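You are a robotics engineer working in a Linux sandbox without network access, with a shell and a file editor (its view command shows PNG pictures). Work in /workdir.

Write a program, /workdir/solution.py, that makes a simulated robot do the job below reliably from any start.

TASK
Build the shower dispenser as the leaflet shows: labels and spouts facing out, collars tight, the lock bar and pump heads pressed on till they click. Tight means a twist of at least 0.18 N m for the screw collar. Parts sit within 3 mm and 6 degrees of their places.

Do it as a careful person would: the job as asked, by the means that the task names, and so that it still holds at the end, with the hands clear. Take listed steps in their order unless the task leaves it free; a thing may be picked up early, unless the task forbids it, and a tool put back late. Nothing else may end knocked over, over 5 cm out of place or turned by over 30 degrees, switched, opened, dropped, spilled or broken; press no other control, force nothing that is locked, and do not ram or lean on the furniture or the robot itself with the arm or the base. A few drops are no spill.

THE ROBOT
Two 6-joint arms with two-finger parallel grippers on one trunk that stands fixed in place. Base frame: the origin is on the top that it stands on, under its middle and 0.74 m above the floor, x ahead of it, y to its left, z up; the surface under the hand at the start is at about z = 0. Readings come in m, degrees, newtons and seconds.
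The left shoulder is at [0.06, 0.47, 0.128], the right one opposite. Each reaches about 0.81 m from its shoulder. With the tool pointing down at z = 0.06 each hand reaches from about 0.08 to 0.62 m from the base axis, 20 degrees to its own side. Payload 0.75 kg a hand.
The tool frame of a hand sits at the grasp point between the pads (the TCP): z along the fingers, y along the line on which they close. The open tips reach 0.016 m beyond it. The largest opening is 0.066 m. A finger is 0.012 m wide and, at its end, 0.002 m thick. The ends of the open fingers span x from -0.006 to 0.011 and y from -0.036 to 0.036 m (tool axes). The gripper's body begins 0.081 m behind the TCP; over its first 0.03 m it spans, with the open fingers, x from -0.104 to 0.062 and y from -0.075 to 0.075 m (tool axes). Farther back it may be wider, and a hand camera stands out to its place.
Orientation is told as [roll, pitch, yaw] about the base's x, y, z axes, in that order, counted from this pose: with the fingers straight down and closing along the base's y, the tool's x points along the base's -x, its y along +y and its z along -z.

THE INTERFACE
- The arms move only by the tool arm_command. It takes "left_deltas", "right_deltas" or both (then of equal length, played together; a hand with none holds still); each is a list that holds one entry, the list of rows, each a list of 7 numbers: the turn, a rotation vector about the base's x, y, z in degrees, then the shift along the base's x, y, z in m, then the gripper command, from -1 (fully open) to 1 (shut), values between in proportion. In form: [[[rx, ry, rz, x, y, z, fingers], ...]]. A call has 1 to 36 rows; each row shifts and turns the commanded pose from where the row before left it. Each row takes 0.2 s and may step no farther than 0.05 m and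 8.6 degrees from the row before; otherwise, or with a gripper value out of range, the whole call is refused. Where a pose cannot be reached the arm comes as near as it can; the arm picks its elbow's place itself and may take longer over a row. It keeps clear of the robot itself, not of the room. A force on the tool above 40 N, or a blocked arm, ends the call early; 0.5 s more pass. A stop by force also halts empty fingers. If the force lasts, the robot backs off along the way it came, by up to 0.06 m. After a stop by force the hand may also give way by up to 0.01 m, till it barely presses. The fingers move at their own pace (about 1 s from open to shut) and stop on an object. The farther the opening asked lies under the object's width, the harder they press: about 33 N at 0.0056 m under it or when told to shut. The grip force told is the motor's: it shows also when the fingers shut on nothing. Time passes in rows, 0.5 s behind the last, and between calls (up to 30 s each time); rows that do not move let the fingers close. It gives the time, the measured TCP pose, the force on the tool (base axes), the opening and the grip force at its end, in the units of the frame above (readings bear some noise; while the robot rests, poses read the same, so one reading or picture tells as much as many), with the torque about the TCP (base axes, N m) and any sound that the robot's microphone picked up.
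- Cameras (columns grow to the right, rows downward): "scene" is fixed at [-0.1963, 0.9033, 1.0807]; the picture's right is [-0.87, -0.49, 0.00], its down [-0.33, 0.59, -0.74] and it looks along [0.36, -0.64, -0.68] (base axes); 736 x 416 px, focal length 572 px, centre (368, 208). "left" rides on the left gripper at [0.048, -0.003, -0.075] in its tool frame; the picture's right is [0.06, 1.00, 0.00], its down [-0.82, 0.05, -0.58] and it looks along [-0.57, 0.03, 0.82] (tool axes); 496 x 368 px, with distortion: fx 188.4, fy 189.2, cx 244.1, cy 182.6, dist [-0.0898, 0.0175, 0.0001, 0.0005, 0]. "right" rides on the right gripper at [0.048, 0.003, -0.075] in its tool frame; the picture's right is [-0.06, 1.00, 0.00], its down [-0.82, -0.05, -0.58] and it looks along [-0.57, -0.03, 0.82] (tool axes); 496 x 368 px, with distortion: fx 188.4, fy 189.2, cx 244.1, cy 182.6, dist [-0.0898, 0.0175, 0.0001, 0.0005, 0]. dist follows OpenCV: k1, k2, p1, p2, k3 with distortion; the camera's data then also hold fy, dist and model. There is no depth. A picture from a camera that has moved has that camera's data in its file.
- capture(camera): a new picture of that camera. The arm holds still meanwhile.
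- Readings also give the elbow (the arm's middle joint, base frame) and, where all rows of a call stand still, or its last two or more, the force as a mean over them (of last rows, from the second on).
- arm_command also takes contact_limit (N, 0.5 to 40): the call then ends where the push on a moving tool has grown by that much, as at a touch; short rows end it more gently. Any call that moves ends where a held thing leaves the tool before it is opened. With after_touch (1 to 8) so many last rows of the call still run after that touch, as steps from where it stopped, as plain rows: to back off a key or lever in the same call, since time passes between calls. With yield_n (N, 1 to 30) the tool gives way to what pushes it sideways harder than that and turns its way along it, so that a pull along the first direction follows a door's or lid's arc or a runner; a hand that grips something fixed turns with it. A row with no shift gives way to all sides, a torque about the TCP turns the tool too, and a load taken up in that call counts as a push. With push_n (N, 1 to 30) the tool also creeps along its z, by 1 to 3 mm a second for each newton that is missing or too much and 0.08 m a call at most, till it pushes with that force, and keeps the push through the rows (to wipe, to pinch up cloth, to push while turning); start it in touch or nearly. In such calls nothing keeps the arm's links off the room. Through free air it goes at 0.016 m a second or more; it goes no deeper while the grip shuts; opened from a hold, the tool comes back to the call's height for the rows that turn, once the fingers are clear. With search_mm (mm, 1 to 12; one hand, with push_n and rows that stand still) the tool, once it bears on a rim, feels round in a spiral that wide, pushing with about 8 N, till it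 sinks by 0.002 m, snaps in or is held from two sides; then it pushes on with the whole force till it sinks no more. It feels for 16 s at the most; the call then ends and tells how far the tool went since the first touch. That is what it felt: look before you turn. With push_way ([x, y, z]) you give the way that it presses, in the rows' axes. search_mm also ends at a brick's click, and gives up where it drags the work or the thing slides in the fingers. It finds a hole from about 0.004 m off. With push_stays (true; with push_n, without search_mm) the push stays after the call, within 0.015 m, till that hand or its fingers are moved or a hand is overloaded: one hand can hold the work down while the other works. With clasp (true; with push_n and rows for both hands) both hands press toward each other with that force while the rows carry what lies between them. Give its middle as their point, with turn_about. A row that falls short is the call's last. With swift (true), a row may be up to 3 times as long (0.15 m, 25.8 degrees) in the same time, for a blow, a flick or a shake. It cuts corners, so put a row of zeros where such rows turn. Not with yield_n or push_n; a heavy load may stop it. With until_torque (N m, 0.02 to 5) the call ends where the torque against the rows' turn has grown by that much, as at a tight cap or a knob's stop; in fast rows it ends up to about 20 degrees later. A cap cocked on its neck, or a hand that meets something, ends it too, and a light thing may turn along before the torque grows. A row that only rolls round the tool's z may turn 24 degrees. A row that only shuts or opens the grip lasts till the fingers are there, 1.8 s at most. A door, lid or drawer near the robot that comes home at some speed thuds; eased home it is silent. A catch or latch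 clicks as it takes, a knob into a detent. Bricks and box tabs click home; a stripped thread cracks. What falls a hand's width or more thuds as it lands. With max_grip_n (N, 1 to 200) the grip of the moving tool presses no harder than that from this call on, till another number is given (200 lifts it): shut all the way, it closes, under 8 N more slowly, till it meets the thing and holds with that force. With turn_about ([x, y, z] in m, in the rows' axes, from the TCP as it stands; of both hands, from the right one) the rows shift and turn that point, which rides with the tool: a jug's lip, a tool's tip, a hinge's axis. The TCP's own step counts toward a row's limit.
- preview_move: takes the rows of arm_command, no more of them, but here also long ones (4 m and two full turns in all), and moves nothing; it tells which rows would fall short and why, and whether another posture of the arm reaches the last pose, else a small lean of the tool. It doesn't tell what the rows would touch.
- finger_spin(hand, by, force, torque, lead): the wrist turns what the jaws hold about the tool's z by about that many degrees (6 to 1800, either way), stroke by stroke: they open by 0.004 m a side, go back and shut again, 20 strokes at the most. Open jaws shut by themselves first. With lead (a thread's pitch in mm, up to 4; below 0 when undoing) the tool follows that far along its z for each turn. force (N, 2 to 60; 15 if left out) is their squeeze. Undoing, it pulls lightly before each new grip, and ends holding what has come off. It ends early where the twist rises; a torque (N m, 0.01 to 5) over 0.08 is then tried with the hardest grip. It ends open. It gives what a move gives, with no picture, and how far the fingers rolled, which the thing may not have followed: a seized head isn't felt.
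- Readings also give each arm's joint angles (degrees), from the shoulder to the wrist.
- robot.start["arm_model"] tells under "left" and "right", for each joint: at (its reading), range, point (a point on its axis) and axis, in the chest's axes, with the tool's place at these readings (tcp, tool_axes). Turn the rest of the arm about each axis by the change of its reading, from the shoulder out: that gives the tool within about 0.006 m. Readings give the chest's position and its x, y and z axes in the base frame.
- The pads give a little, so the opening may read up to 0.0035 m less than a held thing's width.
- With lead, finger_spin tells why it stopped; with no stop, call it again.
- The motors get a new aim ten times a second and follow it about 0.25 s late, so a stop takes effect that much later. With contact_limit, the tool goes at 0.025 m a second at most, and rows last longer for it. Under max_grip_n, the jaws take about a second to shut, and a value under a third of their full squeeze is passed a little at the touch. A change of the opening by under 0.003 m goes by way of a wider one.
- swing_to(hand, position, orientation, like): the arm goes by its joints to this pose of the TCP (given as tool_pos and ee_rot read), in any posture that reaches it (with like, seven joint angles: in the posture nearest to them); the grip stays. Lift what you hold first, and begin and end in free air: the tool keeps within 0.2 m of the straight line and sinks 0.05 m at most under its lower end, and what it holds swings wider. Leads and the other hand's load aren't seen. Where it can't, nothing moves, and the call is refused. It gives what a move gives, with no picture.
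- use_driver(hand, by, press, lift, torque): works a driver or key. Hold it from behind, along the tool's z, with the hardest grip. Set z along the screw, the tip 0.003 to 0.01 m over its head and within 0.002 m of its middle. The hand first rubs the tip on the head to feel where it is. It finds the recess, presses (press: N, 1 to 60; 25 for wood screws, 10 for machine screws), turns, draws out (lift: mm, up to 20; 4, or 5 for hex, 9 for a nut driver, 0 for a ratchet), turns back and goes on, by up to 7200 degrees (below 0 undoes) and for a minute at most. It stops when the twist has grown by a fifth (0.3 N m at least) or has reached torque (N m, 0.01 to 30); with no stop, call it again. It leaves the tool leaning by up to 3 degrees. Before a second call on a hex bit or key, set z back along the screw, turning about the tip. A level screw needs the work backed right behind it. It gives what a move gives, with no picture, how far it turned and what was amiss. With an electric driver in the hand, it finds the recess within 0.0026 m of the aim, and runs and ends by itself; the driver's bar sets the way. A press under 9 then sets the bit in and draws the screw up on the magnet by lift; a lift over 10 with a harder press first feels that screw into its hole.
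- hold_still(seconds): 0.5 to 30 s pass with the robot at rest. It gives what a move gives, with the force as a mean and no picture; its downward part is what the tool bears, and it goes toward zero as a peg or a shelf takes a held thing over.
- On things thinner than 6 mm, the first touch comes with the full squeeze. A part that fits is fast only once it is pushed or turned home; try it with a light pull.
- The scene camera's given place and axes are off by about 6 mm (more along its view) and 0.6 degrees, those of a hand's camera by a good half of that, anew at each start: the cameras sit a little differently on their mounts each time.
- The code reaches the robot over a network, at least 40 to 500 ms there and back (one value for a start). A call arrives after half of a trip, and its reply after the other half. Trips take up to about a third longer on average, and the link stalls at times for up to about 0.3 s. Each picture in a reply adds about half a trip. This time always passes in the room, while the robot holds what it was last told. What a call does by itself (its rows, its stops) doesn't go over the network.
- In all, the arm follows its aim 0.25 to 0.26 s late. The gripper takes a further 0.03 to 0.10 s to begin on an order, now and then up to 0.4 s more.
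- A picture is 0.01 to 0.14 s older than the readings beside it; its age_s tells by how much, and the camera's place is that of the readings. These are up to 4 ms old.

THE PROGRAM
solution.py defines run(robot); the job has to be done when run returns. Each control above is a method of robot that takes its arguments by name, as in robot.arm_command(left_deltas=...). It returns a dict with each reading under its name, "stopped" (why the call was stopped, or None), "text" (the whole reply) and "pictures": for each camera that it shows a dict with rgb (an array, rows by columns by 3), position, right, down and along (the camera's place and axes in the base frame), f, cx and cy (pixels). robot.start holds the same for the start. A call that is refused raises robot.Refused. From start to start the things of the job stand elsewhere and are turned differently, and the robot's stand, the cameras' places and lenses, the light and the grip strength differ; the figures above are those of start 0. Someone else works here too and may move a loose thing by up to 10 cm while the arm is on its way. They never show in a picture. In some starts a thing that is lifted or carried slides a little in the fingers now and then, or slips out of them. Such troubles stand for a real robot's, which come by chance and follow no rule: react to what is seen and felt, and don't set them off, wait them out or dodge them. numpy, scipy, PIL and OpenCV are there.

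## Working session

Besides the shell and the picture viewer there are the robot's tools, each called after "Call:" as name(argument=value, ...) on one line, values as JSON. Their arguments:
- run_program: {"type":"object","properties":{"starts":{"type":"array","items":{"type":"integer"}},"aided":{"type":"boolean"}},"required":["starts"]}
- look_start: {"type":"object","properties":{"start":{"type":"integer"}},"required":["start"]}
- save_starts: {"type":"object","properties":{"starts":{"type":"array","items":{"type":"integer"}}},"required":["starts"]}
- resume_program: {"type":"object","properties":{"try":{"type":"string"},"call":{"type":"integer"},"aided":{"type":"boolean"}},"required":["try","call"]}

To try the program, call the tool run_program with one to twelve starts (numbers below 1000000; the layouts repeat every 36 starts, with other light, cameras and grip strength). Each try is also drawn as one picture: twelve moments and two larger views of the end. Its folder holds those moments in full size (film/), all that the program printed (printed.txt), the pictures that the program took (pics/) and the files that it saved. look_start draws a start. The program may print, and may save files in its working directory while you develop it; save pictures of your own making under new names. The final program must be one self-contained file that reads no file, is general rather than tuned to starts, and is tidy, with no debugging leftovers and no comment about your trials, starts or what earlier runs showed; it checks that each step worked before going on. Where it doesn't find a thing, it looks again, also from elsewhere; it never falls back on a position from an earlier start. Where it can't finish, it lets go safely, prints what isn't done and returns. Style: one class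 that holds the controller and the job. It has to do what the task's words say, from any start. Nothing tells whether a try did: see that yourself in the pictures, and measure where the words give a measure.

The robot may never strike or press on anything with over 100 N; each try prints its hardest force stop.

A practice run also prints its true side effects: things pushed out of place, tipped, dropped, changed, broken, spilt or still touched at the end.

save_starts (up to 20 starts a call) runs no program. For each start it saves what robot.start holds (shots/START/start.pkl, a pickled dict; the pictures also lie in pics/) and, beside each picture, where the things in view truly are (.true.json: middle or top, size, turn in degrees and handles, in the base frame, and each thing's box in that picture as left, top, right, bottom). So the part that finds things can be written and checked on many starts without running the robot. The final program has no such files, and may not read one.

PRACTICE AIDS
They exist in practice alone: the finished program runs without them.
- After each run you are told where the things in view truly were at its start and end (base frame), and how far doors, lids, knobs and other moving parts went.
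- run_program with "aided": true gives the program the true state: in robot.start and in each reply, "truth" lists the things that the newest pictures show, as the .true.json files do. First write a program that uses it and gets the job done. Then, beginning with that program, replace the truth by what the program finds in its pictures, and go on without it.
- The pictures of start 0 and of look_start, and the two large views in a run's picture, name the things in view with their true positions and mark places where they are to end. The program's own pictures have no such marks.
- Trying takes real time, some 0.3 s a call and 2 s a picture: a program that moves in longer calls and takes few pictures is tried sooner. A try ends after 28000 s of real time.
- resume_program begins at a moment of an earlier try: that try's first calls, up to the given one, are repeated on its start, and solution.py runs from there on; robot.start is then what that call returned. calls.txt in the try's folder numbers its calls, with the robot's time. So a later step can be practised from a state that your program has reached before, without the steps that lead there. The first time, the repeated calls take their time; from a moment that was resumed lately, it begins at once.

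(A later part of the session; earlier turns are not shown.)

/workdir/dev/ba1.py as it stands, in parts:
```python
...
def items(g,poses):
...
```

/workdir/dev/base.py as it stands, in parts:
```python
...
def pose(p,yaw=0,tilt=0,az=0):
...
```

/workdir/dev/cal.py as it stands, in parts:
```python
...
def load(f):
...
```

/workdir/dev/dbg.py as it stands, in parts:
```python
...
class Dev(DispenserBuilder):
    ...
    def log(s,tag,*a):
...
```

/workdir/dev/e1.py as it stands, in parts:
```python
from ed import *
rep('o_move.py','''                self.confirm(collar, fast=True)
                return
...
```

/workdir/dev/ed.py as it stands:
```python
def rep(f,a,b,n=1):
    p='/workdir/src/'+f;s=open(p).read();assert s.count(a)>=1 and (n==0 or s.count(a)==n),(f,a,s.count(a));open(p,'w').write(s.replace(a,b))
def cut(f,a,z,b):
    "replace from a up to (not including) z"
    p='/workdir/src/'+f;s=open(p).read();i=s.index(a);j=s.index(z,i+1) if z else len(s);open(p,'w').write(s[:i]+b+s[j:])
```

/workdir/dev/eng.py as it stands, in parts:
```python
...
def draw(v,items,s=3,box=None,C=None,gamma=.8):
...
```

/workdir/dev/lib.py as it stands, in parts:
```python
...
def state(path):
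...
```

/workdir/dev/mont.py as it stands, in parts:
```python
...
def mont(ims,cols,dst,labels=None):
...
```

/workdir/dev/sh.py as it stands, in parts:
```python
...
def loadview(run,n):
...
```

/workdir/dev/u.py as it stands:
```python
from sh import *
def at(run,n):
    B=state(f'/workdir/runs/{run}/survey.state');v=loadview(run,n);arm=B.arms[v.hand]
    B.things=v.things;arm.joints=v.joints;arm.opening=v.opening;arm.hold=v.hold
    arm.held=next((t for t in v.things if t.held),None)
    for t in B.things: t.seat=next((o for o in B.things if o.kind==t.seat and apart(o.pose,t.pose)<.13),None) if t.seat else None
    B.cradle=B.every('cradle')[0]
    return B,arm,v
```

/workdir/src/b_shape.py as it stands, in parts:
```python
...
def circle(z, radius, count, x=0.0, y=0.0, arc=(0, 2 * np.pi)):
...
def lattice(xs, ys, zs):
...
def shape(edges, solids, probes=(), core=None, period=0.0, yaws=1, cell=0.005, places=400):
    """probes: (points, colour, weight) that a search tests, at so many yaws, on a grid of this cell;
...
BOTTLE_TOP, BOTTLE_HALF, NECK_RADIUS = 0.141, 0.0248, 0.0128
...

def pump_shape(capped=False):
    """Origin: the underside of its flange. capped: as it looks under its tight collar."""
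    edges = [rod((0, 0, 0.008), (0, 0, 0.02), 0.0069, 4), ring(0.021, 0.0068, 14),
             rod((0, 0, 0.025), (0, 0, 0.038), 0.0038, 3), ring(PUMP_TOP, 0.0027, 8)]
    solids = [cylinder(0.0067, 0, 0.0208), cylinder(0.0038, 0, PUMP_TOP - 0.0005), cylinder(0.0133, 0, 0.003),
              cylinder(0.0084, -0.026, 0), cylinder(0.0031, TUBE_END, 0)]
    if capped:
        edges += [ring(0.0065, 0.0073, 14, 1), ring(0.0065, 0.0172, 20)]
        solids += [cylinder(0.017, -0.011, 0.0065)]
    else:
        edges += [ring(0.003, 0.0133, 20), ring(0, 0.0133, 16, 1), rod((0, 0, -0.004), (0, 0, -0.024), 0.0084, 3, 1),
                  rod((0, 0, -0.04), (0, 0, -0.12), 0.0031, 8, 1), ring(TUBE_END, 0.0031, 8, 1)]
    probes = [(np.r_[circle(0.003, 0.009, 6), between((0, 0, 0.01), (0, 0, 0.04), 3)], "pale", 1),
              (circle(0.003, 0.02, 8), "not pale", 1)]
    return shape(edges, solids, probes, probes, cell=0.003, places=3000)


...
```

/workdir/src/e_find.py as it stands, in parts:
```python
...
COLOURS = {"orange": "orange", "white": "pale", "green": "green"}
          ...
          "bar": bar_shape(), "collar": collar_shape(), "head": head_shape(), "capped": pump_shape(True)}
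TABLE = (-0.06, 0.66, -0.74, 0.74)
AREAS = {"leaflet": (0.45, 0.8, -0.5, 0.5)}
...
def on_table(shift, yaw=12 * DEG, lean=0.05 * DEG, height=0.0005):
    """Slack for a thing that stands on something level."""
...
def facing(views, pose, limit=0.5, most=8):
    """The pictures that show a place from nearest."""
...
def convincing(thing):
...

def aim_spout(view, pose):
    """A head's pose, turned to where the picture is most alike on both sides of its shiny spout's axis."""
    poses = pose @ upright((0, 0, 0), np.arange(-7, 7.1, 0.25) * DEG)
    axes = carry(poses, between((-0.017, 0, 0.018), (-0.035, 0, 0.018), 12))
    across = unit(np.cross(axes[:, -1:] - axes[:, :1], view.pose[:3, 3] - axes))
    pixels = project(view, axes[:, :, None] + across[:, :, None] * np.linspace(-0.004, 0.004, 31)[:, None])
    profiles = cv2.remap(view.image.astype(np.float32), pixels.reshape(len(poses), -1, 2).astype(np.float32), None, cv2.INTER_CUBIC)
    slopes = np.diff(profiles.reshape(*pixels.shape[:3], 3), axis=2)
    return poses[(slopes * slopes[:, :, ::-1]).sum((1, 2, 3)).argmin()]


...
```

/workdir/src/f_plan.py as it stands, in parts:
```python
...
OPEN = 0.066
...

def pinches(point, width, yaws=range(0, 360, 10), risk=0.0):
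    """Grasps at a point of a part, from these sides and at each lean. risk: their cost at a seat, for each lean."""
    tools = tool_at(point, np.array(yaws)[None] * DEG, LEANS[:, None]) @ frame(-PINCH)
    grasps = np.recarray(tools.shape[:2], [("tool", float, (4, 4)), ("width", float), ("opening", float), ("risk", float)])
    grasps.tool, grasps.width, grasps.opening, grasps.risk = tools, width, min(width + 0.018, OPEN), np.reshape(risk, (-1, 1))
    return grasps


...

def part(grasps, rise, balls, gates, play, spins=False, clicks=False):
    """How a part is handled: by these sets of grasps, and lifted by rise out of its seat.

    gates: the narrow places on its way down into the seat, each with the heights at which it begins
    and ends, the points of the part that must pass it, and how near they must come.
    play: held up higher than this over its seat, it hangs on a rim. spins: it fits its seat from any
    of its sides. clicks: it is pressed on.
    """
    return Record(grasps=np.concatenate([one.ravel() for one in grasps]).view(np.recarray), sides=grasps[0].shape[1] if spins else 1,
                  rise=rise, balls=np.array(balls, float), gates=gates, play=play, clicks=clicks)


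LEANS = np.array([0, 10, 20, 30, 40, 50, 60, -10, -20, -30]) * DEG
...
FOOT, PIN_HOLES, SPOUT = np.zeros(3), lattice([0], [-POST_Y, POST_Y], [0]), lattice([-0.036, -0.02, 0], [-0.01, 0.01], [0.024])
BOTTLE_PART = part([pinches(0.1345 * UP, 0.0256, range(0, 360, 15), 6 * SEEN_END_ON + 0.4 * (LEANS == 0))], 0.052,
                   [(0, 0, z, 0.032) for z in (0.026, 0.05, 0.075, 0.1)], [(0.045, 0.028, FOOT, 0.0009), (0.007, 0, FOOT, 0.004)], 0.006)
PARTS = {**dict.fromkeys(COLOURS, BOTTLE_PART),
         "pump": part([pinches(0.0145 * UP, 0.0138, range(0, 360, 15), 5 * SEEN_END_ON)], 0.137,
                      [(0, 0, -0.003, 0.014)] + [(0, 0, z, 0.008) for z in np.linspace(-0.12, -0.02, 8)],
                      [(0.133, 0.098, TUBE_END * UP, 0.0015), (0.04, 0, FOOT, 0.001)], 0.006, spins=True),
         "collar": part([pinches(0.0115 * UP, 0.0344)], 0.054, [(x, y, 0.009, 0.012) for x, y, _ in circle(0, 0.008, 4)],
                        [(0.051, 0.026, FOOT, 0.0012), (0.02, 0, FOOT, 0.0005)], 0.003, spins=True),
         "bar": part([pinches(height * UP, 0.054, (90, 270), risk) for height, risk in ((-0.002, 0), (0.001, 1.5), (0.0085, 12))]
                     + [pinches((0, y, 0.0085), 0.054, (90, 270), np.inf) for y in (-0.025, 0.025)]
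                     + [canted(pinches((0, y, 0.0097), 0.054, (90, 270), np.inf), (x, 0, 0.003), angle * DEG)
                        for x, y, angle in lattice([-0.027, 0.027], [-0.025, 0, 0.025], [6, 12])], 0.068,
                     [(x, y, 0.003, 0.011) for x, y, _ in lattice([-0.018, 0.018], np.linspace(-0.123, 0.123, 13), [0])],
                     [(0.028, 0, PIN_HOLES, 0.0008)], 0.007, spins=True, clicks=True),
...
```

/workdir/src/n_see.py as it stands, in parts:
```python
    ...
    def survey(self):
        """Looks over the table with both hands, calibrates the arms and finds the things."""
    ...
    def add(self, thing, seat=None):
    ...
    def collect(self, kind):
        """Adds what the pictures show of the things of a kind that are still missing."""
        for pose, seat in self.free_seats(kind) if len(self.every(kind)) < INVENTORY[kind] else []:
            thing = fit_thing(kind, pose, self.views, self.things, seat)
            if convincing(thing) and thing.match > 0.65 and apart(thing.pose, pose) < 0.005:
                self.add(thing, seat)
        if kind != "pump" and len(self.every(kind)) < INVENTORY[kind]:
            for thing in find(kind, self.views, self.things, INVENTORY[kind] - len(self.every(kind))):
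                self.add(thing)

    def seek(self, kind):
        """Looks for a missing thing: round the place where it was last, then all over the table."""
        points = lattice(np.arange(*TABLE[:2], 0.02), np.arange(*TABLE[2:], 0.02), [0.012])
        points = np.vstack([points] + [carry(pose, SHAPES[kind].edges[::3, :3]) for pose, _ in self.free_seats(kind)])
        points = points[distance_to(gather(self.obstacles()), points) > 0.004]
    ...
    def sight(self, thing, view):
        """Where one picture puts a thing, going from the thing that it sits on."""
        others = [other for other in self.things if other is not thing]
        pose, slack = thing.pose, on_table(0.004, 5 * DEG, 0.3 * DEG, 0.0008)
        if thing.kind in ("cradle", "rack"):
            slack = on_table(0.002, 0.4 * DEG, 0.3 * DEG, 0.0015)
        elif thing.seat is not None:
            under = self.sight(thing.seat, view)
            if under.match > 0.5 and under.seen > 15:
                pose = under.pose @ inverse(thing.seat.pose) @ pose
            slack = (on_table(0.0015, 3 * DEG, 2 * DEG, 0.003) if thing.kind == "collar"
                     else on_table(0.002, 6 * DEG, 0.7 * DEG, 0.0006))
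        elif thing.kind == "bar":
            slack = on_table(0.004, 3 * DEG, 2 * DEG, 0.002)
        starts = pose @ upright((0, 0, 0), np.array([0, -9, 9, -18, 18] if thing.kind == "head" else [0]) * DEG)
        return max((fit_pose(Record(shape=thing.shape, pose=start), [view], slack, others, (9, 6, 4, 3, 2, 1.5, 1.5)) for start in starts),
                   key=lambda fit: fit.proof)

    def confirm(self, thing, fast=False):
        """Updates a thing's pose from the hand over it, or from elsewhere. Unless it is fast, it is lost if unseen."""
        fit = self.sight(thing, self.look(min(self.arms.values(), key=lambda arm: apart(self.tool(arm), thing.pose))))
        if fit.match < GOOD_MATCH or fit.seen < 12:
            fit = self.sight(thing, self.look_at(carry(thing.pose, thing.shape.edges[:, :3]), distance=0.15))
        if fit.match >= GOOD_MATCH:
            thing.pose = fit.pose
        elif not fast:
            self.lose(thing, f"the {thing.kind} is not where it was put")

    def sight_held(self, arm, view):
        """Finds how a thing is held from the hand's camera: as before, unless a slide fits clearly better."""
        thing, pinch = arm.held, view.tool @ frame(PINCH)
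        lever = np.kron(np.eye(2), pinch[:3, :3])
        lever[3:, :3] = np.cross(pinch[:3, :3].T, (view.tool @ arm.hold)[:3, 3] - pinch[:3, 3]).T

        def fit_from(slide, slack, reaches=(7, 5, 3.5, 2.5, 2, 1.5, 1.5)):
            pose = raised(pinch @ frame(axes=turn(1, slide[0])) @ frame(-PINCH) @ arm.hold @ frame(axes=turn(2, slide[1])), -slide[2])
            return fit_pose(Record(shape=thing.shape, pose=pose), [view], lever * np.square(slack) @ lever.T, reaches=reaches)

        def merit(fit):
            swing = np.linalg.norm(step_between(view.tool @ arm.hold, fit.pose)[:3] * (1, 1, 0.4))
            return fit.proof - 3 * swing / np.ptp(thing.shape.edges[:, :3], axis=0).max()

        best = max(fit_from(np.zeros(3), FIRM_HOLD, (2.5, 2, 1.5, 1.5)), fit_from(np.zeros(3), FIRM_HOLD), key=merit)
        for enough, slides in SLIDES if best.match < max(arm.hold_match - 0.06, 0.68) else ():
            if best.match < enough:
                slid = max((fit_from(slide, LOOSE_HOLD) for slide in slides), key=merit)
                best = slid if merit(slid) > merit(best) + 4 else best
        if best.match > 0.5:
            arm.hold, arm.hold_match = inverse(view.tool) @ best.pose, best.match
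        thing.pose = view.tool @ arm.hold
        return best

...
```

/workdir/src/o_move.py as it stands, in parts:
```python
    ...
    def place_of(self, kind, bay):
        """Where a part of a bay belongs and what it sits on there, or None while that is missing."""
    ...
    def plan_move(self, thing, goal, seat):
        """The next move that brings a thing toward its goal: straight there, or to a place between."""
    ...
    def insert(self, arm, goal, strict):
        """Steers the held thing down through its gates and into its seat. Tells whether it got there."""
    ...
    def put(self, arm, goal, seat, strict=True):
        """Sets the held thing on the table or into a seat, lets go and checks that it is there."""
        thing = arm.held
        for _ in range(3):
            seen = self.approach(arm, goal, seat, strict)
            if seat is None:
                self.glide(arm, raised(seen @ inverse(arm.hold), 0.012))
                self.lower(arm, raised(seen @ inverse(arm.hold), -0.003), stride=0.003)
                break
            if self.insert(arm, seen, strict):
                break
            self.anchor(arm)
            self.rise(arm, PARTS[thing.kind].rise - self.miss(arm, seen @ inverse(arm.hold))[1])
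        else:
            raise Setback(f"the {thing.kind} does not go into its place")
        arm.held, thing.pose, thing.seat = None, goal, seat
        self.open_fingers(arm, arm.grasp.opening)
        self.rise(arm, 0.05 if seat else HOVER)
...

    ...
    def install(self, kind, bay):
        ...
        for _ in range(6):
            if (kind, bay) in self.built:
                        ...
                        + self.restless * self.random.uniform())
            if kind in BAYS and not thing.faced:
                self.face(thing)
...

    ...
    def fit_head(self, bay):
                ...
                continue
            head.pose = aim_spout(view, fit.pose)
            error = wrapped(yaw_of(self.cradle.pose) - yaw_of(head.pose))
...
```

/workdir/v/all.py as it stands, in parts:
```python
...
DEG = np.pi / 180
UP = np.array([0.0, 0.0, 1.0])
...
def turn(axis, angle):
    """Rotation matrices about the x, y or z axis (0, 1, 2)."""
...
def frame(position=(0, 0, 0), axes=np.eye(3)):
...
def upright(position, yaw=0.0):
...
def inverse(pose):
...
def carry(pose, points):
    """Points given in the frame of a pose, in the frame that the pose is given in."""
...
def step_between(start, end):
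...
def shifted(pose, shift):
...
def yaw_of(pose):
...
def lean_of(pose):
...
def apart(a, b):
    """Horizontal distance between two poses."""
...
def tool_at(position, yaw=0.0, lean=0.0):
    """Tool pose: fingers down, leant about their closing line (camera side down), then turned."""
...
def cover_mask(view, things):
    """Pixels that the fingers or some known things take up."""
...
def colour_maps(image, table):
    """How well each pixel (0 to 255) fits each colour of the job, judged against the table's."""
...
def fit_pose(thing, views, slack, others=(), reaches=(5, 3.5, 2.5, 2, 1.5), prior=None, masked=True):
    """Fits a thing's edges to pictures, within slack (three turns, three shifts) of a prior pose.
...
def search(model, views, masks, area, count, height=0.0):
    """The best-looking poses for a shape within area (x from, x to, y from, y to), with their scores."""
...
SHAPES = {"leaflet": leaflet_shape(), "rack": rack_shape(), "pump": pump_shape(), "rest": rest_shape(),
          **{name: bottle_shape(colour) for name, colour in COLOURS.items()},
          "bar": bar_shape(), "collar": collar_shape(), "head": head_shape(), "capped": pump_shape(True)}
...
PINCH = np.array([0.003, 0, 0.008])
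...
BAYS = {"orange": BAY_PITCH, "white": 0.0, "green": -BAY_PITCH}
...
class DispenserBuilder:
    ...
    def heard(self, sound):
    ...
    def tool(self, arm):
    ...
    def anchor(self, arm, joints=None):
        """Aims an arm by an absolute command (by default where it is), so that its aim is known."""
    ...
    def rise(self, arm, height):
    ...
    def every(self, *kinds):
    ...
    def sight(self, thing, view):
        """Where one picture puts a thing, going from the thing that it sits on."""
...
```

View /workdir/v/a.png

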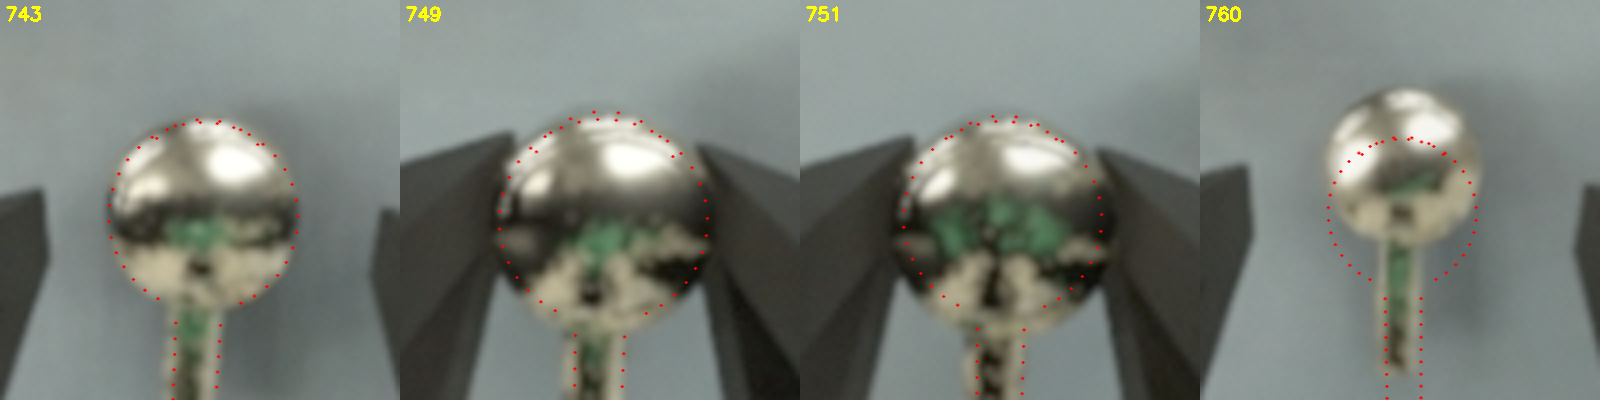

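```bash
cd /workdir/dev; cat > q7.py <<'E'
import glob,re,collections
tot=collections.Counter()
for f in sorted(glob.glob('../runs/03*/log.txt')+glob.glob('../runs/028*/log.txt')):
    prev=0
    for l in open(f):
        if ' shut ' in l: prev=0
        m=re.match(r'(\d+) held (\w+) m([\d.]+)/(\d+) \[(.*?)\] \[(.*?)\] T \[(.*?)\] y(\S+) t(\S+) z(\S+) (\S*)',l)
        if not m: continue
        r=[float(x) for x in m[5].split()];d=[float(x) for x in m[6].split()];tot[m[2]]+=1
        e=float(m[11])-1e3*float(m[10])-(125 if m[2]=='pump' else 0) if m[11] else None
        if m[2] in('head','collar') and max(map(abs,d))>1.8 or m[2] not in ('head','collar') and abs(d[2])>2.5: print(f[8:19],m[1],m[2],m[3],r,d,'tilt',m[9],'err',None if e is None else round(e,1))
print(tot)
E
python3 q7.py
```

```text
028_start10 637 head 0.77 [0.1, 1.2, -0.8] [1.7, -0.2, -5.1] tilt 1 err -3.3
028_start10 775 head 0.91 [-0.1, 0.6, 0.5] [-0.9, 0.4, -4.3] tilt 0 err None
028_start12 652 collar 0.97 [0.1, 0.1, -0.1] [-1.9, -0.3, 0.1] tilt 0 err 1.0
028_start15 800 head 0.70 [0.2, 1.1, -1.1] [-0.1, 0.5, 2.7] tilt 4 err None
028_start18 144 green 0.69 [-0.1, -0.1, 0.4] [0.1, -0.1, -2.7] tilt 1 err 0.9
028_start18 283 pump 0.72 [-0.1, 0.3, 0.0] [-0.9, -0.3, 2.7] tilt 0 err None
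028_start18 298 pump 0.80 [0.1, -0.2, 0.1] [0.7, 0.9, -2.8] tilt 2 err None
028_start18 342 collar 0.88 [2.2, -0.0, 0.0] [-0.0, -0.2, -2.2] tilt 1 err -0.8
028_start18 773 head 0.85 [-0.2, 0.8, -2.3] [-0.7, -0.0, -2.2] tilt 4 err None
028_start18 805 head 0.80 [-0.1, -0.4, -2.2] [0.8, 0.5, 3.1] tilt 0 err 0.2
028_start29 402 pump 0.91 [0.4, 0.1, -0.2] [-0.3, -0.3, -2.8] tilt 1 err None
028_start29 523 collar 0.87 [1.1, 0.5, 0.0] [0.0, 0.1, -4.5] tilt 0 err -0.5
028_start29 631 collar 0.93 [-1.6, -0.7, 0.1] [0.9, -2.5, 0.7] tilt 0 err 0.5
028_start29 986 head 0.87 [-0.0, -0.9, -0.4] [-0.4, 1.1, -3.1] tilt 1 err -3.6
028_start29 1052 head 0.92 [0.4, 0.0, -1.6] [-0.8, 0.0, -8.2] tilt 1 err None
030_start20 145 green 0.76 [0.3, 0.5, -0.8] [-1.3, 0.7, -7.1] tilt 1 err 1.4
030_start20 715 head 0.78 [-0.4, 0.3, 0.0] [0.6, 0.4, 2.1] tilt 0 err 3.4
030_start20 719 head 0.82 [0.7, -1.0, -6.5] [-0.1, -0.7, -2.9] tilt 1 err None
030_start20 754 head 0.86 [0.0, 1.0, 0.5] [0.7, -0.3, 2.4] tilt 0 err None
030_start21 153 green 0.84 [-0.0, -0.1, 0.5] [0.2, -0.0, -5.7] tilt 0 err -0.1
030_start21 768 bar 0.81 [1.0, 0.4, -0.7] [-0.1, 1.2, -4.7] tilt 2 err 3.5
030_start21 1335 bar 0.81 [19.7, -0.3, -0.4] [0.0, -0.3, -3.9] tilt 20 err 44.8
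030_start21 1401 head 0.89 [-0.5, 1.0, -0.9] [-0.7, -0.8, 2.4] tilt 1 err 2.4
030_start21 1437 head 0.80 [-0.1, 2.7, -1.5] [0.1, -0.6, -7.4] tilt 1 err -6.2
030_start23 646 head 0.80 [-0.7, -0.8, 0.5] [1.4, -1.6, 3.4] tilt 4 err 0.9
030_start26 148 green 0.78 [-0.3, 0.4, -0.2] [-1.0, -0.4, -11.5] tilt 0 err 0.8
030_start26 373 collar 0.88 [1.1, 1.0, -0.0] [-0.1, 0.1, -3.0] tilt 1 err -0.8
030_start26 932 head 0.77 [0.4, -0.5, 3.9] [-1.0, 1.2, 3.4] tilt 4 err 2.1
030_start27 623 bar 0.78 [-0.9, 0.4, 0.5] [-0.1, 0.0, -4.2] tilt 1 err 2.0
030_start28 820 head 1.00 [0.8, 0.1, 3.1] [-0.3, -0.1, 3.2] tilt 0 err None
030_start28 892 head 0.86 [2.8, -3.0, -1.5] [-0.3, 0.3, 2.2] tilt 4 err -1.7
030_start28 896 head 0.87 [-0.3, -1.1, -0.5] [0.9, -0.0, 4.3] tilt 5 err None
031_start30 240 pump 0.93 [-0.4, -0.2, -12.0] [-0.7, 1.8, 2.6] tilt 0 err None
031_start31 149 green 0.79 [0.1, -0.1, -0.3] [-0.2, 0.8, -9.1] tilt 0 err -0.1
032_start21 115 white 0.86 [-0.0, -0.2, -0.4] [0.5, 0.1, -6.9] tilt 1 err 0.9
032_start21 435 collar 0.89 [2.4, -2.0, 0.0] [0.7, 0.8, -2.6] tilt 2 err 0.9
032_start23 685 head 0.94 [0.4, 0.0, -11.4] [-0.3, -0.4, -2.4] tilt 1 err -2.5
032_start30 795 head 0.97 [1.2, -0.9, 0.7] [0.0, 0.1, 2.8] tilt 2 err 1.1
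032_start31 75 orange 0.84 [0.2, 0.3, -0.1] [-0.7, 0.4, -7.1] tilt 0 err 0.1
032_start34 841 head 0.69 [-0.8, -0.3, 5.5] [1.9, -4.8, 3.5] tilt 6 err 5.0
033_start31 339 collar 0.95 [1.1, 0.9, 0.0] [0.4, -0.6, -2.8] tilt 0 err -0.1
033_start31 715 bar 0.72 [5.0, 0.4, 0.1] [0.0, -0.6, -3.9] tilt 6 err 12.6
033_start31 746 bar 0.80 [2.9, -0.1, -0.2] [0.1, 0.1, -3.1] tilt 3 err 6.6
033_start43 725 head 0.90 [-2.7, 0.3, -3.2] [-0.3, -0.4, 2.9] tilt 0 err 2.7
033_start43 749 head 0.75 [-0.8, -1.8, 0.7] [2.3, -0.9, -6.2] tilt 1 err -5.7
033_start43 751 head 0.80 [-0.3, -0.6, 0.7] [0.6, -0.3, -4.7] tilt 3 err -8.8
033_start43 790 head 0.84 [0.1, -0.0, -0.7] [-0.0, 0.0, -5.8] tilt 3 err None
033_start43 820 head 0.86 [0.0, -0.1, 0.4] [1.9, 0.4, -3.9] tilt 0 err -4.0
033_start43 874 head 0.71 [0.7, -0.2, -0.8] [0.3, -0.1, -3.2] tilt 45 err 10.3
033_start65 956 head 0.95 [0.6, 0.0, -1.9] [0.1, 1.2, -6.1] tilt 0 err -6.6
Counter({'pump': 460, 'collar': 456, 'head': 272, 'white': 173, 'bar': 167, 'green': 164, 'orange': 160})
```

```bash
cd /workdir/dev; cp -r ../src src_033; cat > e.py <<'E'
from ed import *
rep('n_see.py','''        """Finds how a thing is held from the hand's camera: as before, unless a slide fits clearly better."""
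        thing, pinch = arm.held, view.tool @ frame(PINCH)
        lever = np.kron(np.eye(2), pinch[:3, :3])
''','''        """Finds how a thing is held from the hand's camera: as before, unless a slide fits clearly better.

        A head's reflections spoil its apparent size, so its depth in the fingers is hardly judged anew.
        """
        thing, pinch, give = arm.held, view.tool @ frame(PINCH), 0.15 if arm.held.kind == "head" else 1
        lever = np.kron(np.eye(2), pinch[:3, :3]) * (1, 1, 1, 1, 1, give)
''')
rep('n_see.py','''turn(2, slide[1])), -slide[2])''','''turn(2, slide[1])), -give * slide[2])''')
E
python3 e.py; cat > q8.py <<'E'
from u import *
import re
out=[]
for f in sorted(glob.glob('../runs/03*/log.txt')+glob.glob('../runs/028*/log.txt'))[int(sys.argv[2])::2]:
    run=f.split('/')[2];B=None;hold=None
    for l in open(f):
        if ' shut ' in l: hold=None
        m=re.match(r'(\d+) held head',l)
        if not m: continue
        B=B or state(f'/workdir/runs/{run}/survey.state');v=loadview(run,m[1]);arm=B.arms[v.hand];arm.held=next(t for t in v.things if t.held)
        first=hold is None
        if first: hold=arm.hold=v.hold;arm.hold_match=1
        fit=B.sight_held(arm,v);p=v.tool@arm.hold
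        T=min((t for t in v.truth if 'head' in t['name']),key=lambda t:np.linalg.norm(np.array(t['centre'])-p[:3,3]))
        e=(carry(p,np.array([-.0123,0,.011]))-T['centre'])*1e3
        out.append((run,int(m[1]),fit.match,e[2],T['tilt'],lean_of(p)/DEG,*(arm.hold-hold)[:3,3]*1e3,(carry(v.tool@hold,np.array([-.0123,0,.011]))-T['centre'])[2]*1e3))
pickle.dump(out,open(f'/tmp/h_{sys.argv[1]}{sys.argv[2]}.pkl','wb'))
E
cat > q9.py <<'E'
import pickle,sys,numpy as np
for k in sys.argv[1:]:
    o=sum((pickle.load(open(f'/tmp/h_{k}{i}.pkl','rb')) for i in (0,1)),[]);a=np.array([x[2:] for x in o],float)
    print(k,len(a),'match q',np.quantile(a[:,0],[0,.02,.05,.1,.5]).round(2),'|ez| q',np.quantile(abs(a[:,1]),[.5,.9,.95,.99]).round(1),'|dx| q',np.quantile(abs(a[:,4]),[.5,.9,.95,.99]).round(1))
    if k==sys.argv[-1]:
      for x in o:
        if x[2]<.56 or abs(x[3])>2.5 or abs(x[6])>1.5: print('  ',x[0],x[1],np.round(x[2:],2))
E
(SRC=/workdir/dev/src_033 python3 q8.py old 0 & SRC=/workdir/dev/src_033 python3 q8.py old 1; wait); (python3 q8.py new 0 & python3 q8.py new 1; wait); python3 q9.py old new
```

```text
old 272 match q [0.58 0.68 0.7  0.73 0.84] |ez| q [1.  2.9 4.9 6.2] |dx| q [0.6 1.7 2.8 5.3]
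new 272 match q [0.49 0.61 0.65 0.68 0.81] |ez| q [0.7 2.3 3.4 5.7] |dx| q [0.6 1.8 2.4 3.6]
   028_start15 736 [ 0.73 -1.13  3.    3.01 -2.98  0.08 -0.75 -1.2 ]
   028_start15 738 [ 0.66 -1.19  3.    4.07 -3.64  0.12 -0.28 -0.71]
   028_start15 800 [ 0.77 -0.86  4.    1.36 -2.41 -0.16 -0.74 -1.33]
   028_start15 802 [ 0.79 -0.98  4.    2.66 -2.43 -0.15 -0.76 -1.52]
   030_start23 646 [ 0.66 -3.33  4.    0.7  -0.55 -0.14 -0.01 -3.55]
   030_start23 649 [ 0.63 -3.18  3.    0.62 -0.59 -0.16 -0.03 -3.4 ]
   030_start23 651 [ 0.8  -4.12  3.    3.4   0.05 -0.23 -0.38 -3.58]
   030_start23 687 [ 0.92 -2.76  3.    2.12 -1.38  0.05  1.39 -0.76]
   030_start23 691 [ 0.78 -5.66  3.    2.33 -2.74 -0.34  2.7  -1.79]
   030_start23 693 [ 0.8  -5.65  3.    2.25 -2.72 -0.43  2.7  -1.77]
   030_start25 845 [ 0.86  0.37  1.    0.6  -1.67 -0.16 -0.02  0.31]
   030_start25 847 [ 0.77  0.83  1.    0.72 -1.63 -0.2  -0.01  0.68]
   032_start21 700 [ 0.82 -0.51  2.    0.23 -2.56  0.07  0.23  0.5 ]
   032_start21 702 [ 0.82  0.08  2.    0.15 -2.68  0.12  0.21  1.15]
   032_start30 795 [ 0.78 -2.92  2.    0.77 -1.39  0.27  0.53 -2.67]
   032_start30 798 [ 0.75 -1.73  1.    1.22 -1.76  0.16  0.52 -1.53]
   032_start30 800 [ 0.71 -1.7   1.    0.85 -1.88  0.1   0.52 -1.52]
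   032_start34 841 [ 0.49 -1.44  6.    0.41  0.    0.    0.   -1.44]
   032_start34 844 [ 0.68 -0.39  6.    1.6  -1.51 -0.67  0.09 -0.83]
   032_start34 846 [ 0.65 -0.65  6.    2.24 -1.55 -0.85  0.08 -1.09]
   032_start34 870 [ 0.54  0.51  0.    0.38 -0.45  0.14 -0.    0.62]
   032_start34 875 [ 0.97  2.76  0.    0.39  0.52 -0.03 -0.02  2.92]
   033_start33 920 [ 0.88  0.01  0.    0.28 -1.51 -0.27  0.02  0.23]
   033_start59 695 [ 0.89 -1.21  3.    0.31 -1.68 -0.02 -0.05 -1.03]
   033_start59 698 [ 0.81 -0.51  2.    0.38 -1.92 -0.06 -0.05 -0.3 ]
   033_start59 700 [ 0.81 -0.41  2.    0.45 -1.94 -0.08 -0.07 -0.22]
   028_start12 1319 [0.89 2.68 1.   0.58 0.74 0.09 0.05 2.82]
   028_start12 1321 [0.95 2.84 1.   0.12 0.77 0.14 0.08 3.06]
   028_start18 805 [ 0.67 -3.64  0.    2.77 -0.78  0.    1.02 -1.89]
   028_start18 808 [ 0.65 -3.58  0.    2.59 -1.01 -0.05  1.02 -1.82]
   028_start18 810 [ 0.63 -3.57  4.    1.5  -1.14 -0.29  1.01 -1.77]
   028_start29 958 [ 0.84  0.71  1.    0.55 -1.67 -0.33  0.08  0.45]
   028_start29 960 [ 0.81  0.37  0.    0.45 -1.76 -0.17  0.08  0.11]
   028_start29 989 [ 0.87 -1.27  1.    0.99 -2.4  -1.49  0.89  0.31]
   028_start29 1052 [ 0.79  0.19  1.    0.42 -1.72 -1.   -0.01  0.71]
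   028_start29 1054 [ 0.89  0.34  1.    0.7  -1.52 -0.99 -0.01  0.77]
   030_start21 1405 [ 0.79 -0.48  2.    0.96 -2.22  0.01 -0.06 -0.12]
   030_start21 1407 [ 0.9  -0.68  2.    2.97 -3.32 -0.22 -0.41  0.14]
   030_start24 957 [ 0.78 -0.25  1.    0.3  -1.63 -0.48 -0.18 -0.27]
   030_start26 935 [ 0.69 -2.53  3.    2.76 -2.37  0.39  0.16 -1.98]
   030_start26 937 [ 0.71 -2.96  3.    3.1  -2.47  0.33  0.16 -2.43]
   030_start26 1016 [ 0.83  3.    3.    0.3   1.37 -0.04  0.05  2.93]
   030_start28 854 [ 0.76 -5.92  4.    0.43 -1.4  -0.61 -0.01 -5.68]
   030_start28 858 [ 0.85 -6.57  4.    0.96 -1.48 -0.5  -0.01 -6.3 ]
   030_start28 860 [ 0.86 -6.28  3.    0.65 -1.61 -0.49 -0.03 -6.08]
   030_start28 892 [ 0.69 -3.99  4.    0.27 -0.26 -0.03 -0.   -3.94]
   030_start28 896 [ 0.81 -4.66  5.    3.61 -1.43 -0.26 -0.03 -4.32]
   030_start28 898 [ 0.9  -4.79  5.    2.77 -1.63 -0.33 -0.05 -4.38]
   032_start23 688 [ 0.79  1.4   0.    0.15  1.96 -0.03  0.    0.37]
   032_start23 690 [0.83 1.15 1.   0.71 2.02 0.08 0.01 0.03]
   032_start35 945 [ 0.76 -2.26  5.    5.14 -2.29  0.65  1.   -0.47]
   033_start43 785 [ 0.72  0.55  0.    3.24 -2.08  0.36 -0.06  0.18]
   033_start43 824 [ 0.63 -2.71  1.    2.15 -0.43  0.22  1.37 -0.84]
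   033_start43 840 [ 0.66 -3.8   2.    7.08 -2.21  0.7   1.98 -0.21]
   033_start43 842 [ 0.67 -3.94  2.    7.99 -2.32  0.79  1.95 -0.32]
   033_start43 856 [ 0.71 -2.77 10.    8.26 -3.53  0.2   1.92  0.85]
   033_start43 858 [ 0.86 -2.93 10.    8.97 -4.06 -0.16  1.92  0.7 ]
   033_start43 874 [ 0.72 -1.97 45.   11.25 -4.38 -0.74  3.14  3.36]
   033_start65 985 [ 0.93 -0.39  0.    0.09 -1.82 -0.38 -0.35  0.24]
   033_start65 988 [ 0.85 -0.95  1.    0.67 -3.35 -0.57  0.37  1.05]
   033_start65 1046 [ 0.55 -1.08  2.    0.29 -1.48  0.04 -0.8  -1.91]
   033_start65 1077 [ 0.84  0.75  2.    0.45 -1.53 -0.15 -0.08  0.8 ]
   033_start65 1079 [ 0.72 -0.38  2.    0.39 -1.6  -0.07 -0.12 -0.32]
```

```bash
cd /workdir/dev; cat > q10.py <<'E'
from u import *
run=sys.argv[1]
for n in sys.argv[2:]:
    B,arm,v=at(run,n)
    for t in B.things:
        if t.kind=='pump': t.shape=SHAPES['capped']
    h=min(B.every('head'),key=lambda t:apart(t.pose,v.fits[0].pose))
    for t in B.things:
        if t.kind=='head' and t.seat: t.seat=min(B.every('pump'),key=lambda o:apart(o.pose,t.pose))
    t=h;s=''
    while t is not None:
        f=B.sight(t,v);s+=' %s m%.2f/%d %s'%(t.kind,f.match,f.seen,np.round(step_between(t.pose,f.pose)[3:]*1e3,1));t=t.seat
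    print(n,v.hand,s)
E
python3 q10.py 033_start51 777 780 783 785 800; python3 z.py 50 4 033_start51 777 780 783 800; sed -n 208,277p ../runs/033_start65/log.txt | cut -c1-140 | head -52
```

```text
777 right  head m0.55/62 [-0.7 -0.4  0. ] pump m0.52/16 [-3.   0.1 -0.1] green m0.62/15 [-0.1 -2.4  0.1] cradle m0.92/90 [-0.1  0.1  0.1]
780 left  head m0.76/68 [ 2.9 -4.6  1. ] pump m0.57/41 [ 1.5 -2.7  0.3] green m1.00/4 [-0.6 -0.2 -0. ] cradle m0.79/15 [ 0.2 -0.6  0.2]
783 right  head m0.45/67 [-1.4 -0.5 -0.1] pump m0.91/27 [ 0.2 -0.2 -0.1] green m0.00/0 [0. 0. 0.] cradle m1.00/15 [-0.2  0.  -0. ]
785 right  head m0.37/62 [ 0.5 -0.6  0. ] pump m0.57/18 [ 0.7 -1.7 -0. ] green m0.00/0 [-0.   0.1 -0.1] cradle m0.86/60 [-0.   0.1 -0.1]
800 right  head m0.62/58 [-0.6  2.2 -0.2] pump m0.69/13 [-0.8 -2.   0. ] green m0.00/0 [0. 0. 0.] cradle m0.00/0 [0. 0. 0.]
586 MOVE collar right 1.0 l-20 y30 z11.5 l-20 y200 z11.5  t 1065
591 sight/reach_for collar m0.96/48 [-0.   0.   0.2] [-0.   0.4  0. ] T [0.474, -0.269, 0.009] y116 t0 z0.0 -0.5
593 sight/reach_for collar m0.99/46 [-0.   0.   0.2] [-0.1 -0.  -0. ] T [0.474, -0.269, 0.009] y116 t0 z0.0 -0.5
597 lower (4.9 13.1) (1.1 -2.4) [1.4 0.5 4.5]
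601 shut 32.8 24.8
603 held collar m0.88/38 [ 0.  -0.1  0. ] [-0.2 -0.1  0. ] T [0.477, -0.267, 0.038] y116 t0 z0.028 27.5
607 held collar m0.95/38 [-0.   0.1  0. ] [ 0.  0. -0.] T [0.269, 0.025, 0.21] y-73 t0 z0.2 
607 sight/approach pump m0.84/66 [0.1 0.1 1. ] [-0.6 -1.  -0. ] T [0.301, 0.033, 0.107] y-60 t0 z0.024 148.8
609 held collar m0.95/36 [-0.5  1.5  0.1] [-0.6 -0.2 -0.8] T [0.307, 0.034, 0.205] y-74 t0 z0.196 194.8
617 lower (0.8 25.8) (1.3 -2.1) [4.3 9.7 3.1]
618 held collar m0.94/36 [ 0.   0.1 -0.2] [ 0.  -0.   0.2] T [0.303, 0.035, 0.177] y-74 t2 z0.167 166.8
628 lower (3.1 22.5) (3.0 10.7) [0.5 1.4 7.2]
635 lower (1.9 13.9) (2.6 10.9) [ 1.9  6.3 11.2]
643 lower (0.5 13.5) (2.3 10.8) [3.  8.6 6.6]
651 lower (1.3 13.1) (2.3 11.1) [ 2.4  5.3 10.7]
658 lower (0.5 14.5) (2.0 10.8) [ 3.3 10.1  6.8]
666 lower (1.3 14.0) (2.1 10.6) [2.9 9.3 8.4]
672 lower (0.6 12.3) (2.1 10.9) [1.4 4.1 6.4]
680 lower (1.4 13.9) (2.0 10.9) [3.1 7.7 9.2]
687 lower (1.4 13.1) (2.1 11.3) [1.7 9.  7.4]
695 lower (2.4 14.5) (2.3 9.1) [1.6 4.  8.1]
700 lower (0.4 12.3) (2.5 11.5) [0.6 3.  5.6]
709 lower (1.1 14.7) (1.2 10.7) [3.3 8.9 7. ]
718 lower (1.6 13.0) (2.7 8.6) [ 0.7  6.4 10. ]
724 lower (0.1 10.9) (1.4 10.5) [-0.6 -2.9  5. ]
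732 lower (0.6 14.6) (0.9 10.6) [-1.9 -3.3  5.6]
741 lower (1.0 14.0) (1.5 10.4) [-0.9 -2.2  6.7]
741 feel collar False 113 (3.0 9.7) [3.  0.7 9.4]
745 held collar m0.97/36 [-0.   0.2 -0.1] [0.2 0.1 0.3] T [0.264, 0.022, 0.211] y-74 t0 z0.202 
745 sight/approach pump m0.89/63 [0. 0. 2.] [ 0.1 -0.8  0.1] T [0.302, 0.033, 0.107] y-53 t0 z0.024 148.9
747 held collar m0.91/36 [ 0.   0.1 -0.1] [-0.   0.   0.1] T [0.303, 0.033, 0.205] y-75 t0 z0.195 195.1
754 lower (1.1 26.4) (0.1 -0.7) [ 4.3 11.8  2.6]
755 held collar m0.96/36 [ 0.   0.1 -0. ] [-0.1  0.  -0. ] T [0.303, 0.034, 0.178] y-75 t1 z0.168 168.1
765 lower (0.4 18.8) (0.6 8.6) [1.6 7.  8.7]
771 lower (0.5 11.4) (1.5 10.8) [-0.9  0.7  6.1]
781 lower (0.8 15.6) (1.3 5.0) [0.3 4.8 9.9]
788 lower (0.3 7.9) (1.0 5.0) [-1.6 -2.6  8. ]
796 lower (0.9 8.7) (0.9 -0.2) [-1.7 -5.2 -1.4]
796 feel collar True 31 (0.6 7.6) [-2.1  0.8 -1.2]
800 sight/confirm collar m0.90/47 [ 0.4 -1.2  1.1] [-2.7 -3.3 -0.3] T [0.299, 0.031, 0.152] y-76 t0 z0.143 143.5
805 sight/reach_for collar m0.77/57 [-0.1 -0.   0.1] [-0.4  0.6 -0.4] T [0.299, 0.031, 0.152] y-76 t0 z0.143 143.1
808 sight/reach_for collar m0.21/56 [ 0.9  0.9 -1.1] [-2.2 -2.2  2.3] T [0.299, 0.031, 0.152] y-76 t0 z0.143 145.4
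808 SETBACK the collar is not where it was 1392.4
811 look_at seek
813 add collar [294.9  31.2 142.3] 0 1 m0.95/59 T [0.299, 0.031, 0.152] y-76 t0 z0.143
816 sight/reach_for collar m0.83/56 [-0.2  0.4  0.1] [-0.4 -0.3  0.7] T [0.299, 0.031, 0.152] y-76 t0 z0.143 143.0
818 sight/reach_for collar m0.73/57 [0.  0.5 0.4] [0.  0.  0.2] T [0.299, 0.031, 0.152] y-76 t0 z0.143 143.2
822 lower (0.9 11.5) (1.0 -0.4) [ 1.7 -2.9  2.5]
823 roll 0 0 [-0.   0.1 -0.3] [-0.4  0.2  1.3] tq 0.01 lead -0.1
824 sight/grip_collar collar m0.87/54 [-0.4  0.1 -0.4] [ 0.1 -0.2  0. ] T [0.299, 0.031, 0.152] y-76 t0 z0.143 143.2
826 shut 33.0 13.7
827 roll 252 251 [ 1.3  0.5 -2.3] [-1.4  3.5  0.2] tq 0.05 lead 0.7
```

View /workdir/v/a.png

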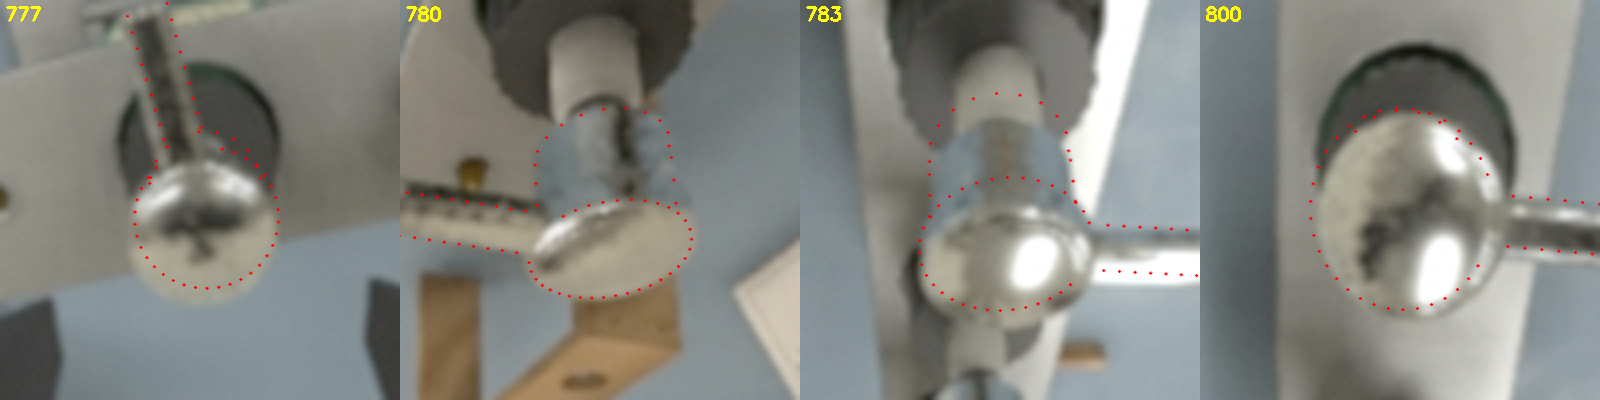

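```bash
cd /workdir/dev; cat > e.py <<'E'
from ed import *
# grasps
cut('f_plan.py','def pinches(','def part(grasps','''def pinches(point, width, yaws=range(0, 360, 10), risk=0.0, ahead=0.0, cant=0.0):
    """Grasps at a point of a part, or so far ahead of it, from these sides and at each lean.

    risk: their cost at a seat, for each lean. cant: one finger reaches deeper by this angle, for a part that lies aslant.
    """
    tools = (upright(point, np.array(yaws)[None] * DEG) @ frame((ahead, 0, -abs(cant) * width / 2), turn(0, cant))
             @ tool_at(FOOT, 0, LEANS[:, None]) @ frame(-PINCH))
    grasps = np.recarray(tools.shape[:2], [("tool", float, (4, 4)), ("width", float), ("opening", float), ("risk", float)])
    grasps.tool, grasps.width, grasps.opening, grasps.risk = tools, width, min(width + 0.018, OPEN), np.reshape(risk, (-1, 1))
    return grasps


''')
cut('f_plan.py','                     + [pinches((0, y, 0.0085)','                     [(x, y, 0.003, 0.011)','''                     + [pinches(0.0085 * UP, 0.054, (90, 270), np.inf, ahead) for ahead in (-0.025, 0.025)]
                     + [pinches(0.0097 * UP, 0.054, (90, 270), np.inf, ahead, cant * DEG)
                        for ahead in (-0.025, 0, 0.025) for cant in (-12, -6, 6, 12)], 0.068,
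''')
rep('f_plan.py','''0.4 * (LEANS == 0))], 0.052,
''','''0.4 * (LEANS == 0))]
                   + [pinches(height * UP, 2 * BOTTLE_HALF, range(0, 360, 90), np.inf)[np.abs(LEANS) > 25 * DEG]
                      for height in (0.07, 0.085)], 0.052,
''')
# fallen bottles
rep('b_shape.py','def pump_shape(','''def fallen_shape(colour):
    """What a search tests for a bottle that lies on its side. Origin: under its body's middle. The neck points along x."""
    along = np.linspace(-0.054, 0.054, 5)
    probes = [(lattice(along, [-0.021, 0.021], [0.045]), colour, 2), (lattice([-0.054, -0.02, 0.072], [0], [0.03]), colour, 1),
              (np.r_[lattice(along, [-0.042, 0.042], [0.04]), lattice([-0.076, 0.078], [-0.024, 0.024], [0.04])], "not " + colour, 1.5)]
    return shape([], [], probes, [(circle(0.04, 0.021, 8), colour, 1)], 2 * np.pi, 48, places=800)


def pump_shape(''')
rep('e_find.py','TABLE = (','''FALLEN = {name: fallen_shape(colour) for name, colour in COLOURS.items()}
TABLE = (''')
cut('e_find.py','def aim_spout(','    """A head','''def find_fallen(kind, views, known):
    """A bottle that the pictures show lying on its side, in a list; or an empty list."""
    fits = []
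    for guess in search(FALLEN[kind], views, [cover_mask(view, known) for view in views], TABLE, 2):
        for x, y, yaw in lattice([-0.07, -0.062, -0.054], [-0.005, 0.005], [0, np.pi]) if guess.score > 0.25 else ():
            start = guess.pose @ upright((0, 0, 0), yaw) @ frame((x, y, BOTTLE_HALF), turn(1, 90 * DEG))
            fits.append(fit_pose(Record(shape=SHAPES[kind], pose=start), facing(views, guess.pose, most=4),
                                 on_table(0.01, 8 * DEG, 3 * DEG, 0.002), known, (9, 7, 5, 3.5, 2.5, 2, 1.5)))
    things = [Record(kind=kind, shape=SHAPES[kind], **vars(fit)) for fit in sorted(fits, key=lambda fit: -fit.proof)[:1]]
    return [thing for thing in things if convincing(thing) and thing.seen > 0.8 * len(thing.shape.edges)]


def aim_spout(view, pose):
''')
rep('n_see.py','''                self.add(thing)

    def seek''','''                self.add(thing)
        if kind in FALLEN and kind in self.last_seen and not self.every(kind):
            for thing in find_fallen(kind, self.views, self.things):
                self.add(thing)

    def seek''')
rep('o_move.py','if kind in BAYS and not thing.faced:','if kind in BAYS and not thing.faced and lean_of(thing.pose) < 45 * DEG:')
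# sighting seated things
rep('n_see.py','''        pose, slack = thing.pose, on_table(0.004, 5''','''        poses, slack = [thing.pose], on_table(0.004, 5''')
rep('n_see.py','''                pose = under.pose @ inverse(thing.seat.pose) @ pose
''','''                poses.insert(0, under.pose @ inverse(thing.seat.pose) @ thing.pose)
''')
rep('n_see.py','''        starts = pose @ upright((0, 0, 0), np.array([0, -9, 9, -18, 18] if thing.kind == "head" else [0]) * DEG)
''','''        starts = [pose @ upright(FOOT, yaw * DEG) for pose in poses for yaw in (0, -9, 9, -18, 18)] if thing.kind == "head" else poses[:1]
''')
rep('n_see.py','''Unless it is fast, it is lost if unseen."""''','''A fast thing stays on its seat's axis; another is lost if unseen."""''')
rep('n_see.py','''            thing.pose = fit.pose
        elif not fast''','''            thing.pose = shifted(fit.pose, (thing.pose - fit.pose)[:3, 3] * (fast, fast, 0))
        elif not fast''')
rep('o_move.py','head.pose = aim_spout(view, fit.pose)','head.pose = upright(head.pose[:3, 3], yaw_of(aim_spout(view, fit.pose)))')
rep('o_move.py','''            self.anchor(arm)
            self.rise(arm, PARTS[thing.kind].rise - ''','''            self.anchor(arm)
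            if self.heard("snap"):
                break
            self.rise(arm, PARTS[thing.kind].rise - ''')
E
python3 e.py; grep -n "FOOT, PIN" ../src/f_plan.py; cat > q11.py <<'E'
from u import *
run='033_start46';B=state(f'/workdir/runs/{run}/end.state');B.restless=0
ns=[154,156,159,162,165,168];B.views=[]
for n in ns:
    v=loadview(run,n);v.colours=colour_maps(v.image,v.table);B.views.append(v);t=time.time()
    g=search(FALLEN['green'],B.views,[cover_mask(v,B.things) for v in B.views],TABLE,2)
    r=find_fallen('green',B.views,B.things)
    print(n,[(x.pose[:2,3]*1e3,round(yaw_of(x.pose)/DEG),round(x.score,2)) for x in g],[(carry(x.pose,.0705*UP)*1e3,lean_of(x.pose)/DEG,x.match,x.seen,len(x.shape.edges)) for x in r],round(time.time()-t,1))
b=r[0];B.add(b);t=time.time()
mont([draw(v,[b],1,None,.8) for v in B.views],3,'/workdir/v/a.png',[str(n) for n in ns])
m=B.plan_move(b,*B.place_of('green','green'));print(m.arm.hand,m.cost,carry(m.take.tool,PINCH)*1e3,np.arcsin(-m.take.tool[2,0])/DEG,m.goal[:3,3],time.time()-t)
E
python3 q11.py
```

```text
51:FOOT, PIN_HOLES, SPOUT = np.zeros(3), lattice([0], [-POST_Y, POST_Y], [0]), lattice([-0.036, -0.02, 0], [-0.01, 0.01], [0.024])
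154 [(array([ 75., -90.]), -176, np.float64(0.42)), (array([ 100., -120.]), -86, np.float64(0.35))] [] 0.6
156 [(array([ 75., -90.]), -176, np.float64(0.67)), (array([  90., -120.]), -124, np.float64(0.53))] [] 0.8
159 [(array([ 75., -90.]), -176, np.float64(0.71)), (array([ 110., -115.]), -71, np.float64(0.47))] [] 1.5
162 [(array([ 70., -90.]), -169, np.float64(0.69)), (array([ 110., -115.]), -71, np.float64(0.51))] [] 1.9
165 [(array([ 70., -90.]), -169, np.float64(0.69)), (array([ 110., -120.]), -71, np.float64(0.52))] [] 2.2
168 [(array([ 75., -90.]), -176, np.float64(0.77)), (array([ 110., -120.]), -79, np.float64(0.54))] [(array([ 62.57, -92.5 ,  25.98]), np.float64(87.788376366255), np.float64(0.553350337409377), 159, 140)] 2.6
right 7.884626648758303 [  0.    0.  134.5] 59.99999999999999 [ 0.3  -0.07  0.01] 4.665222644805908
```

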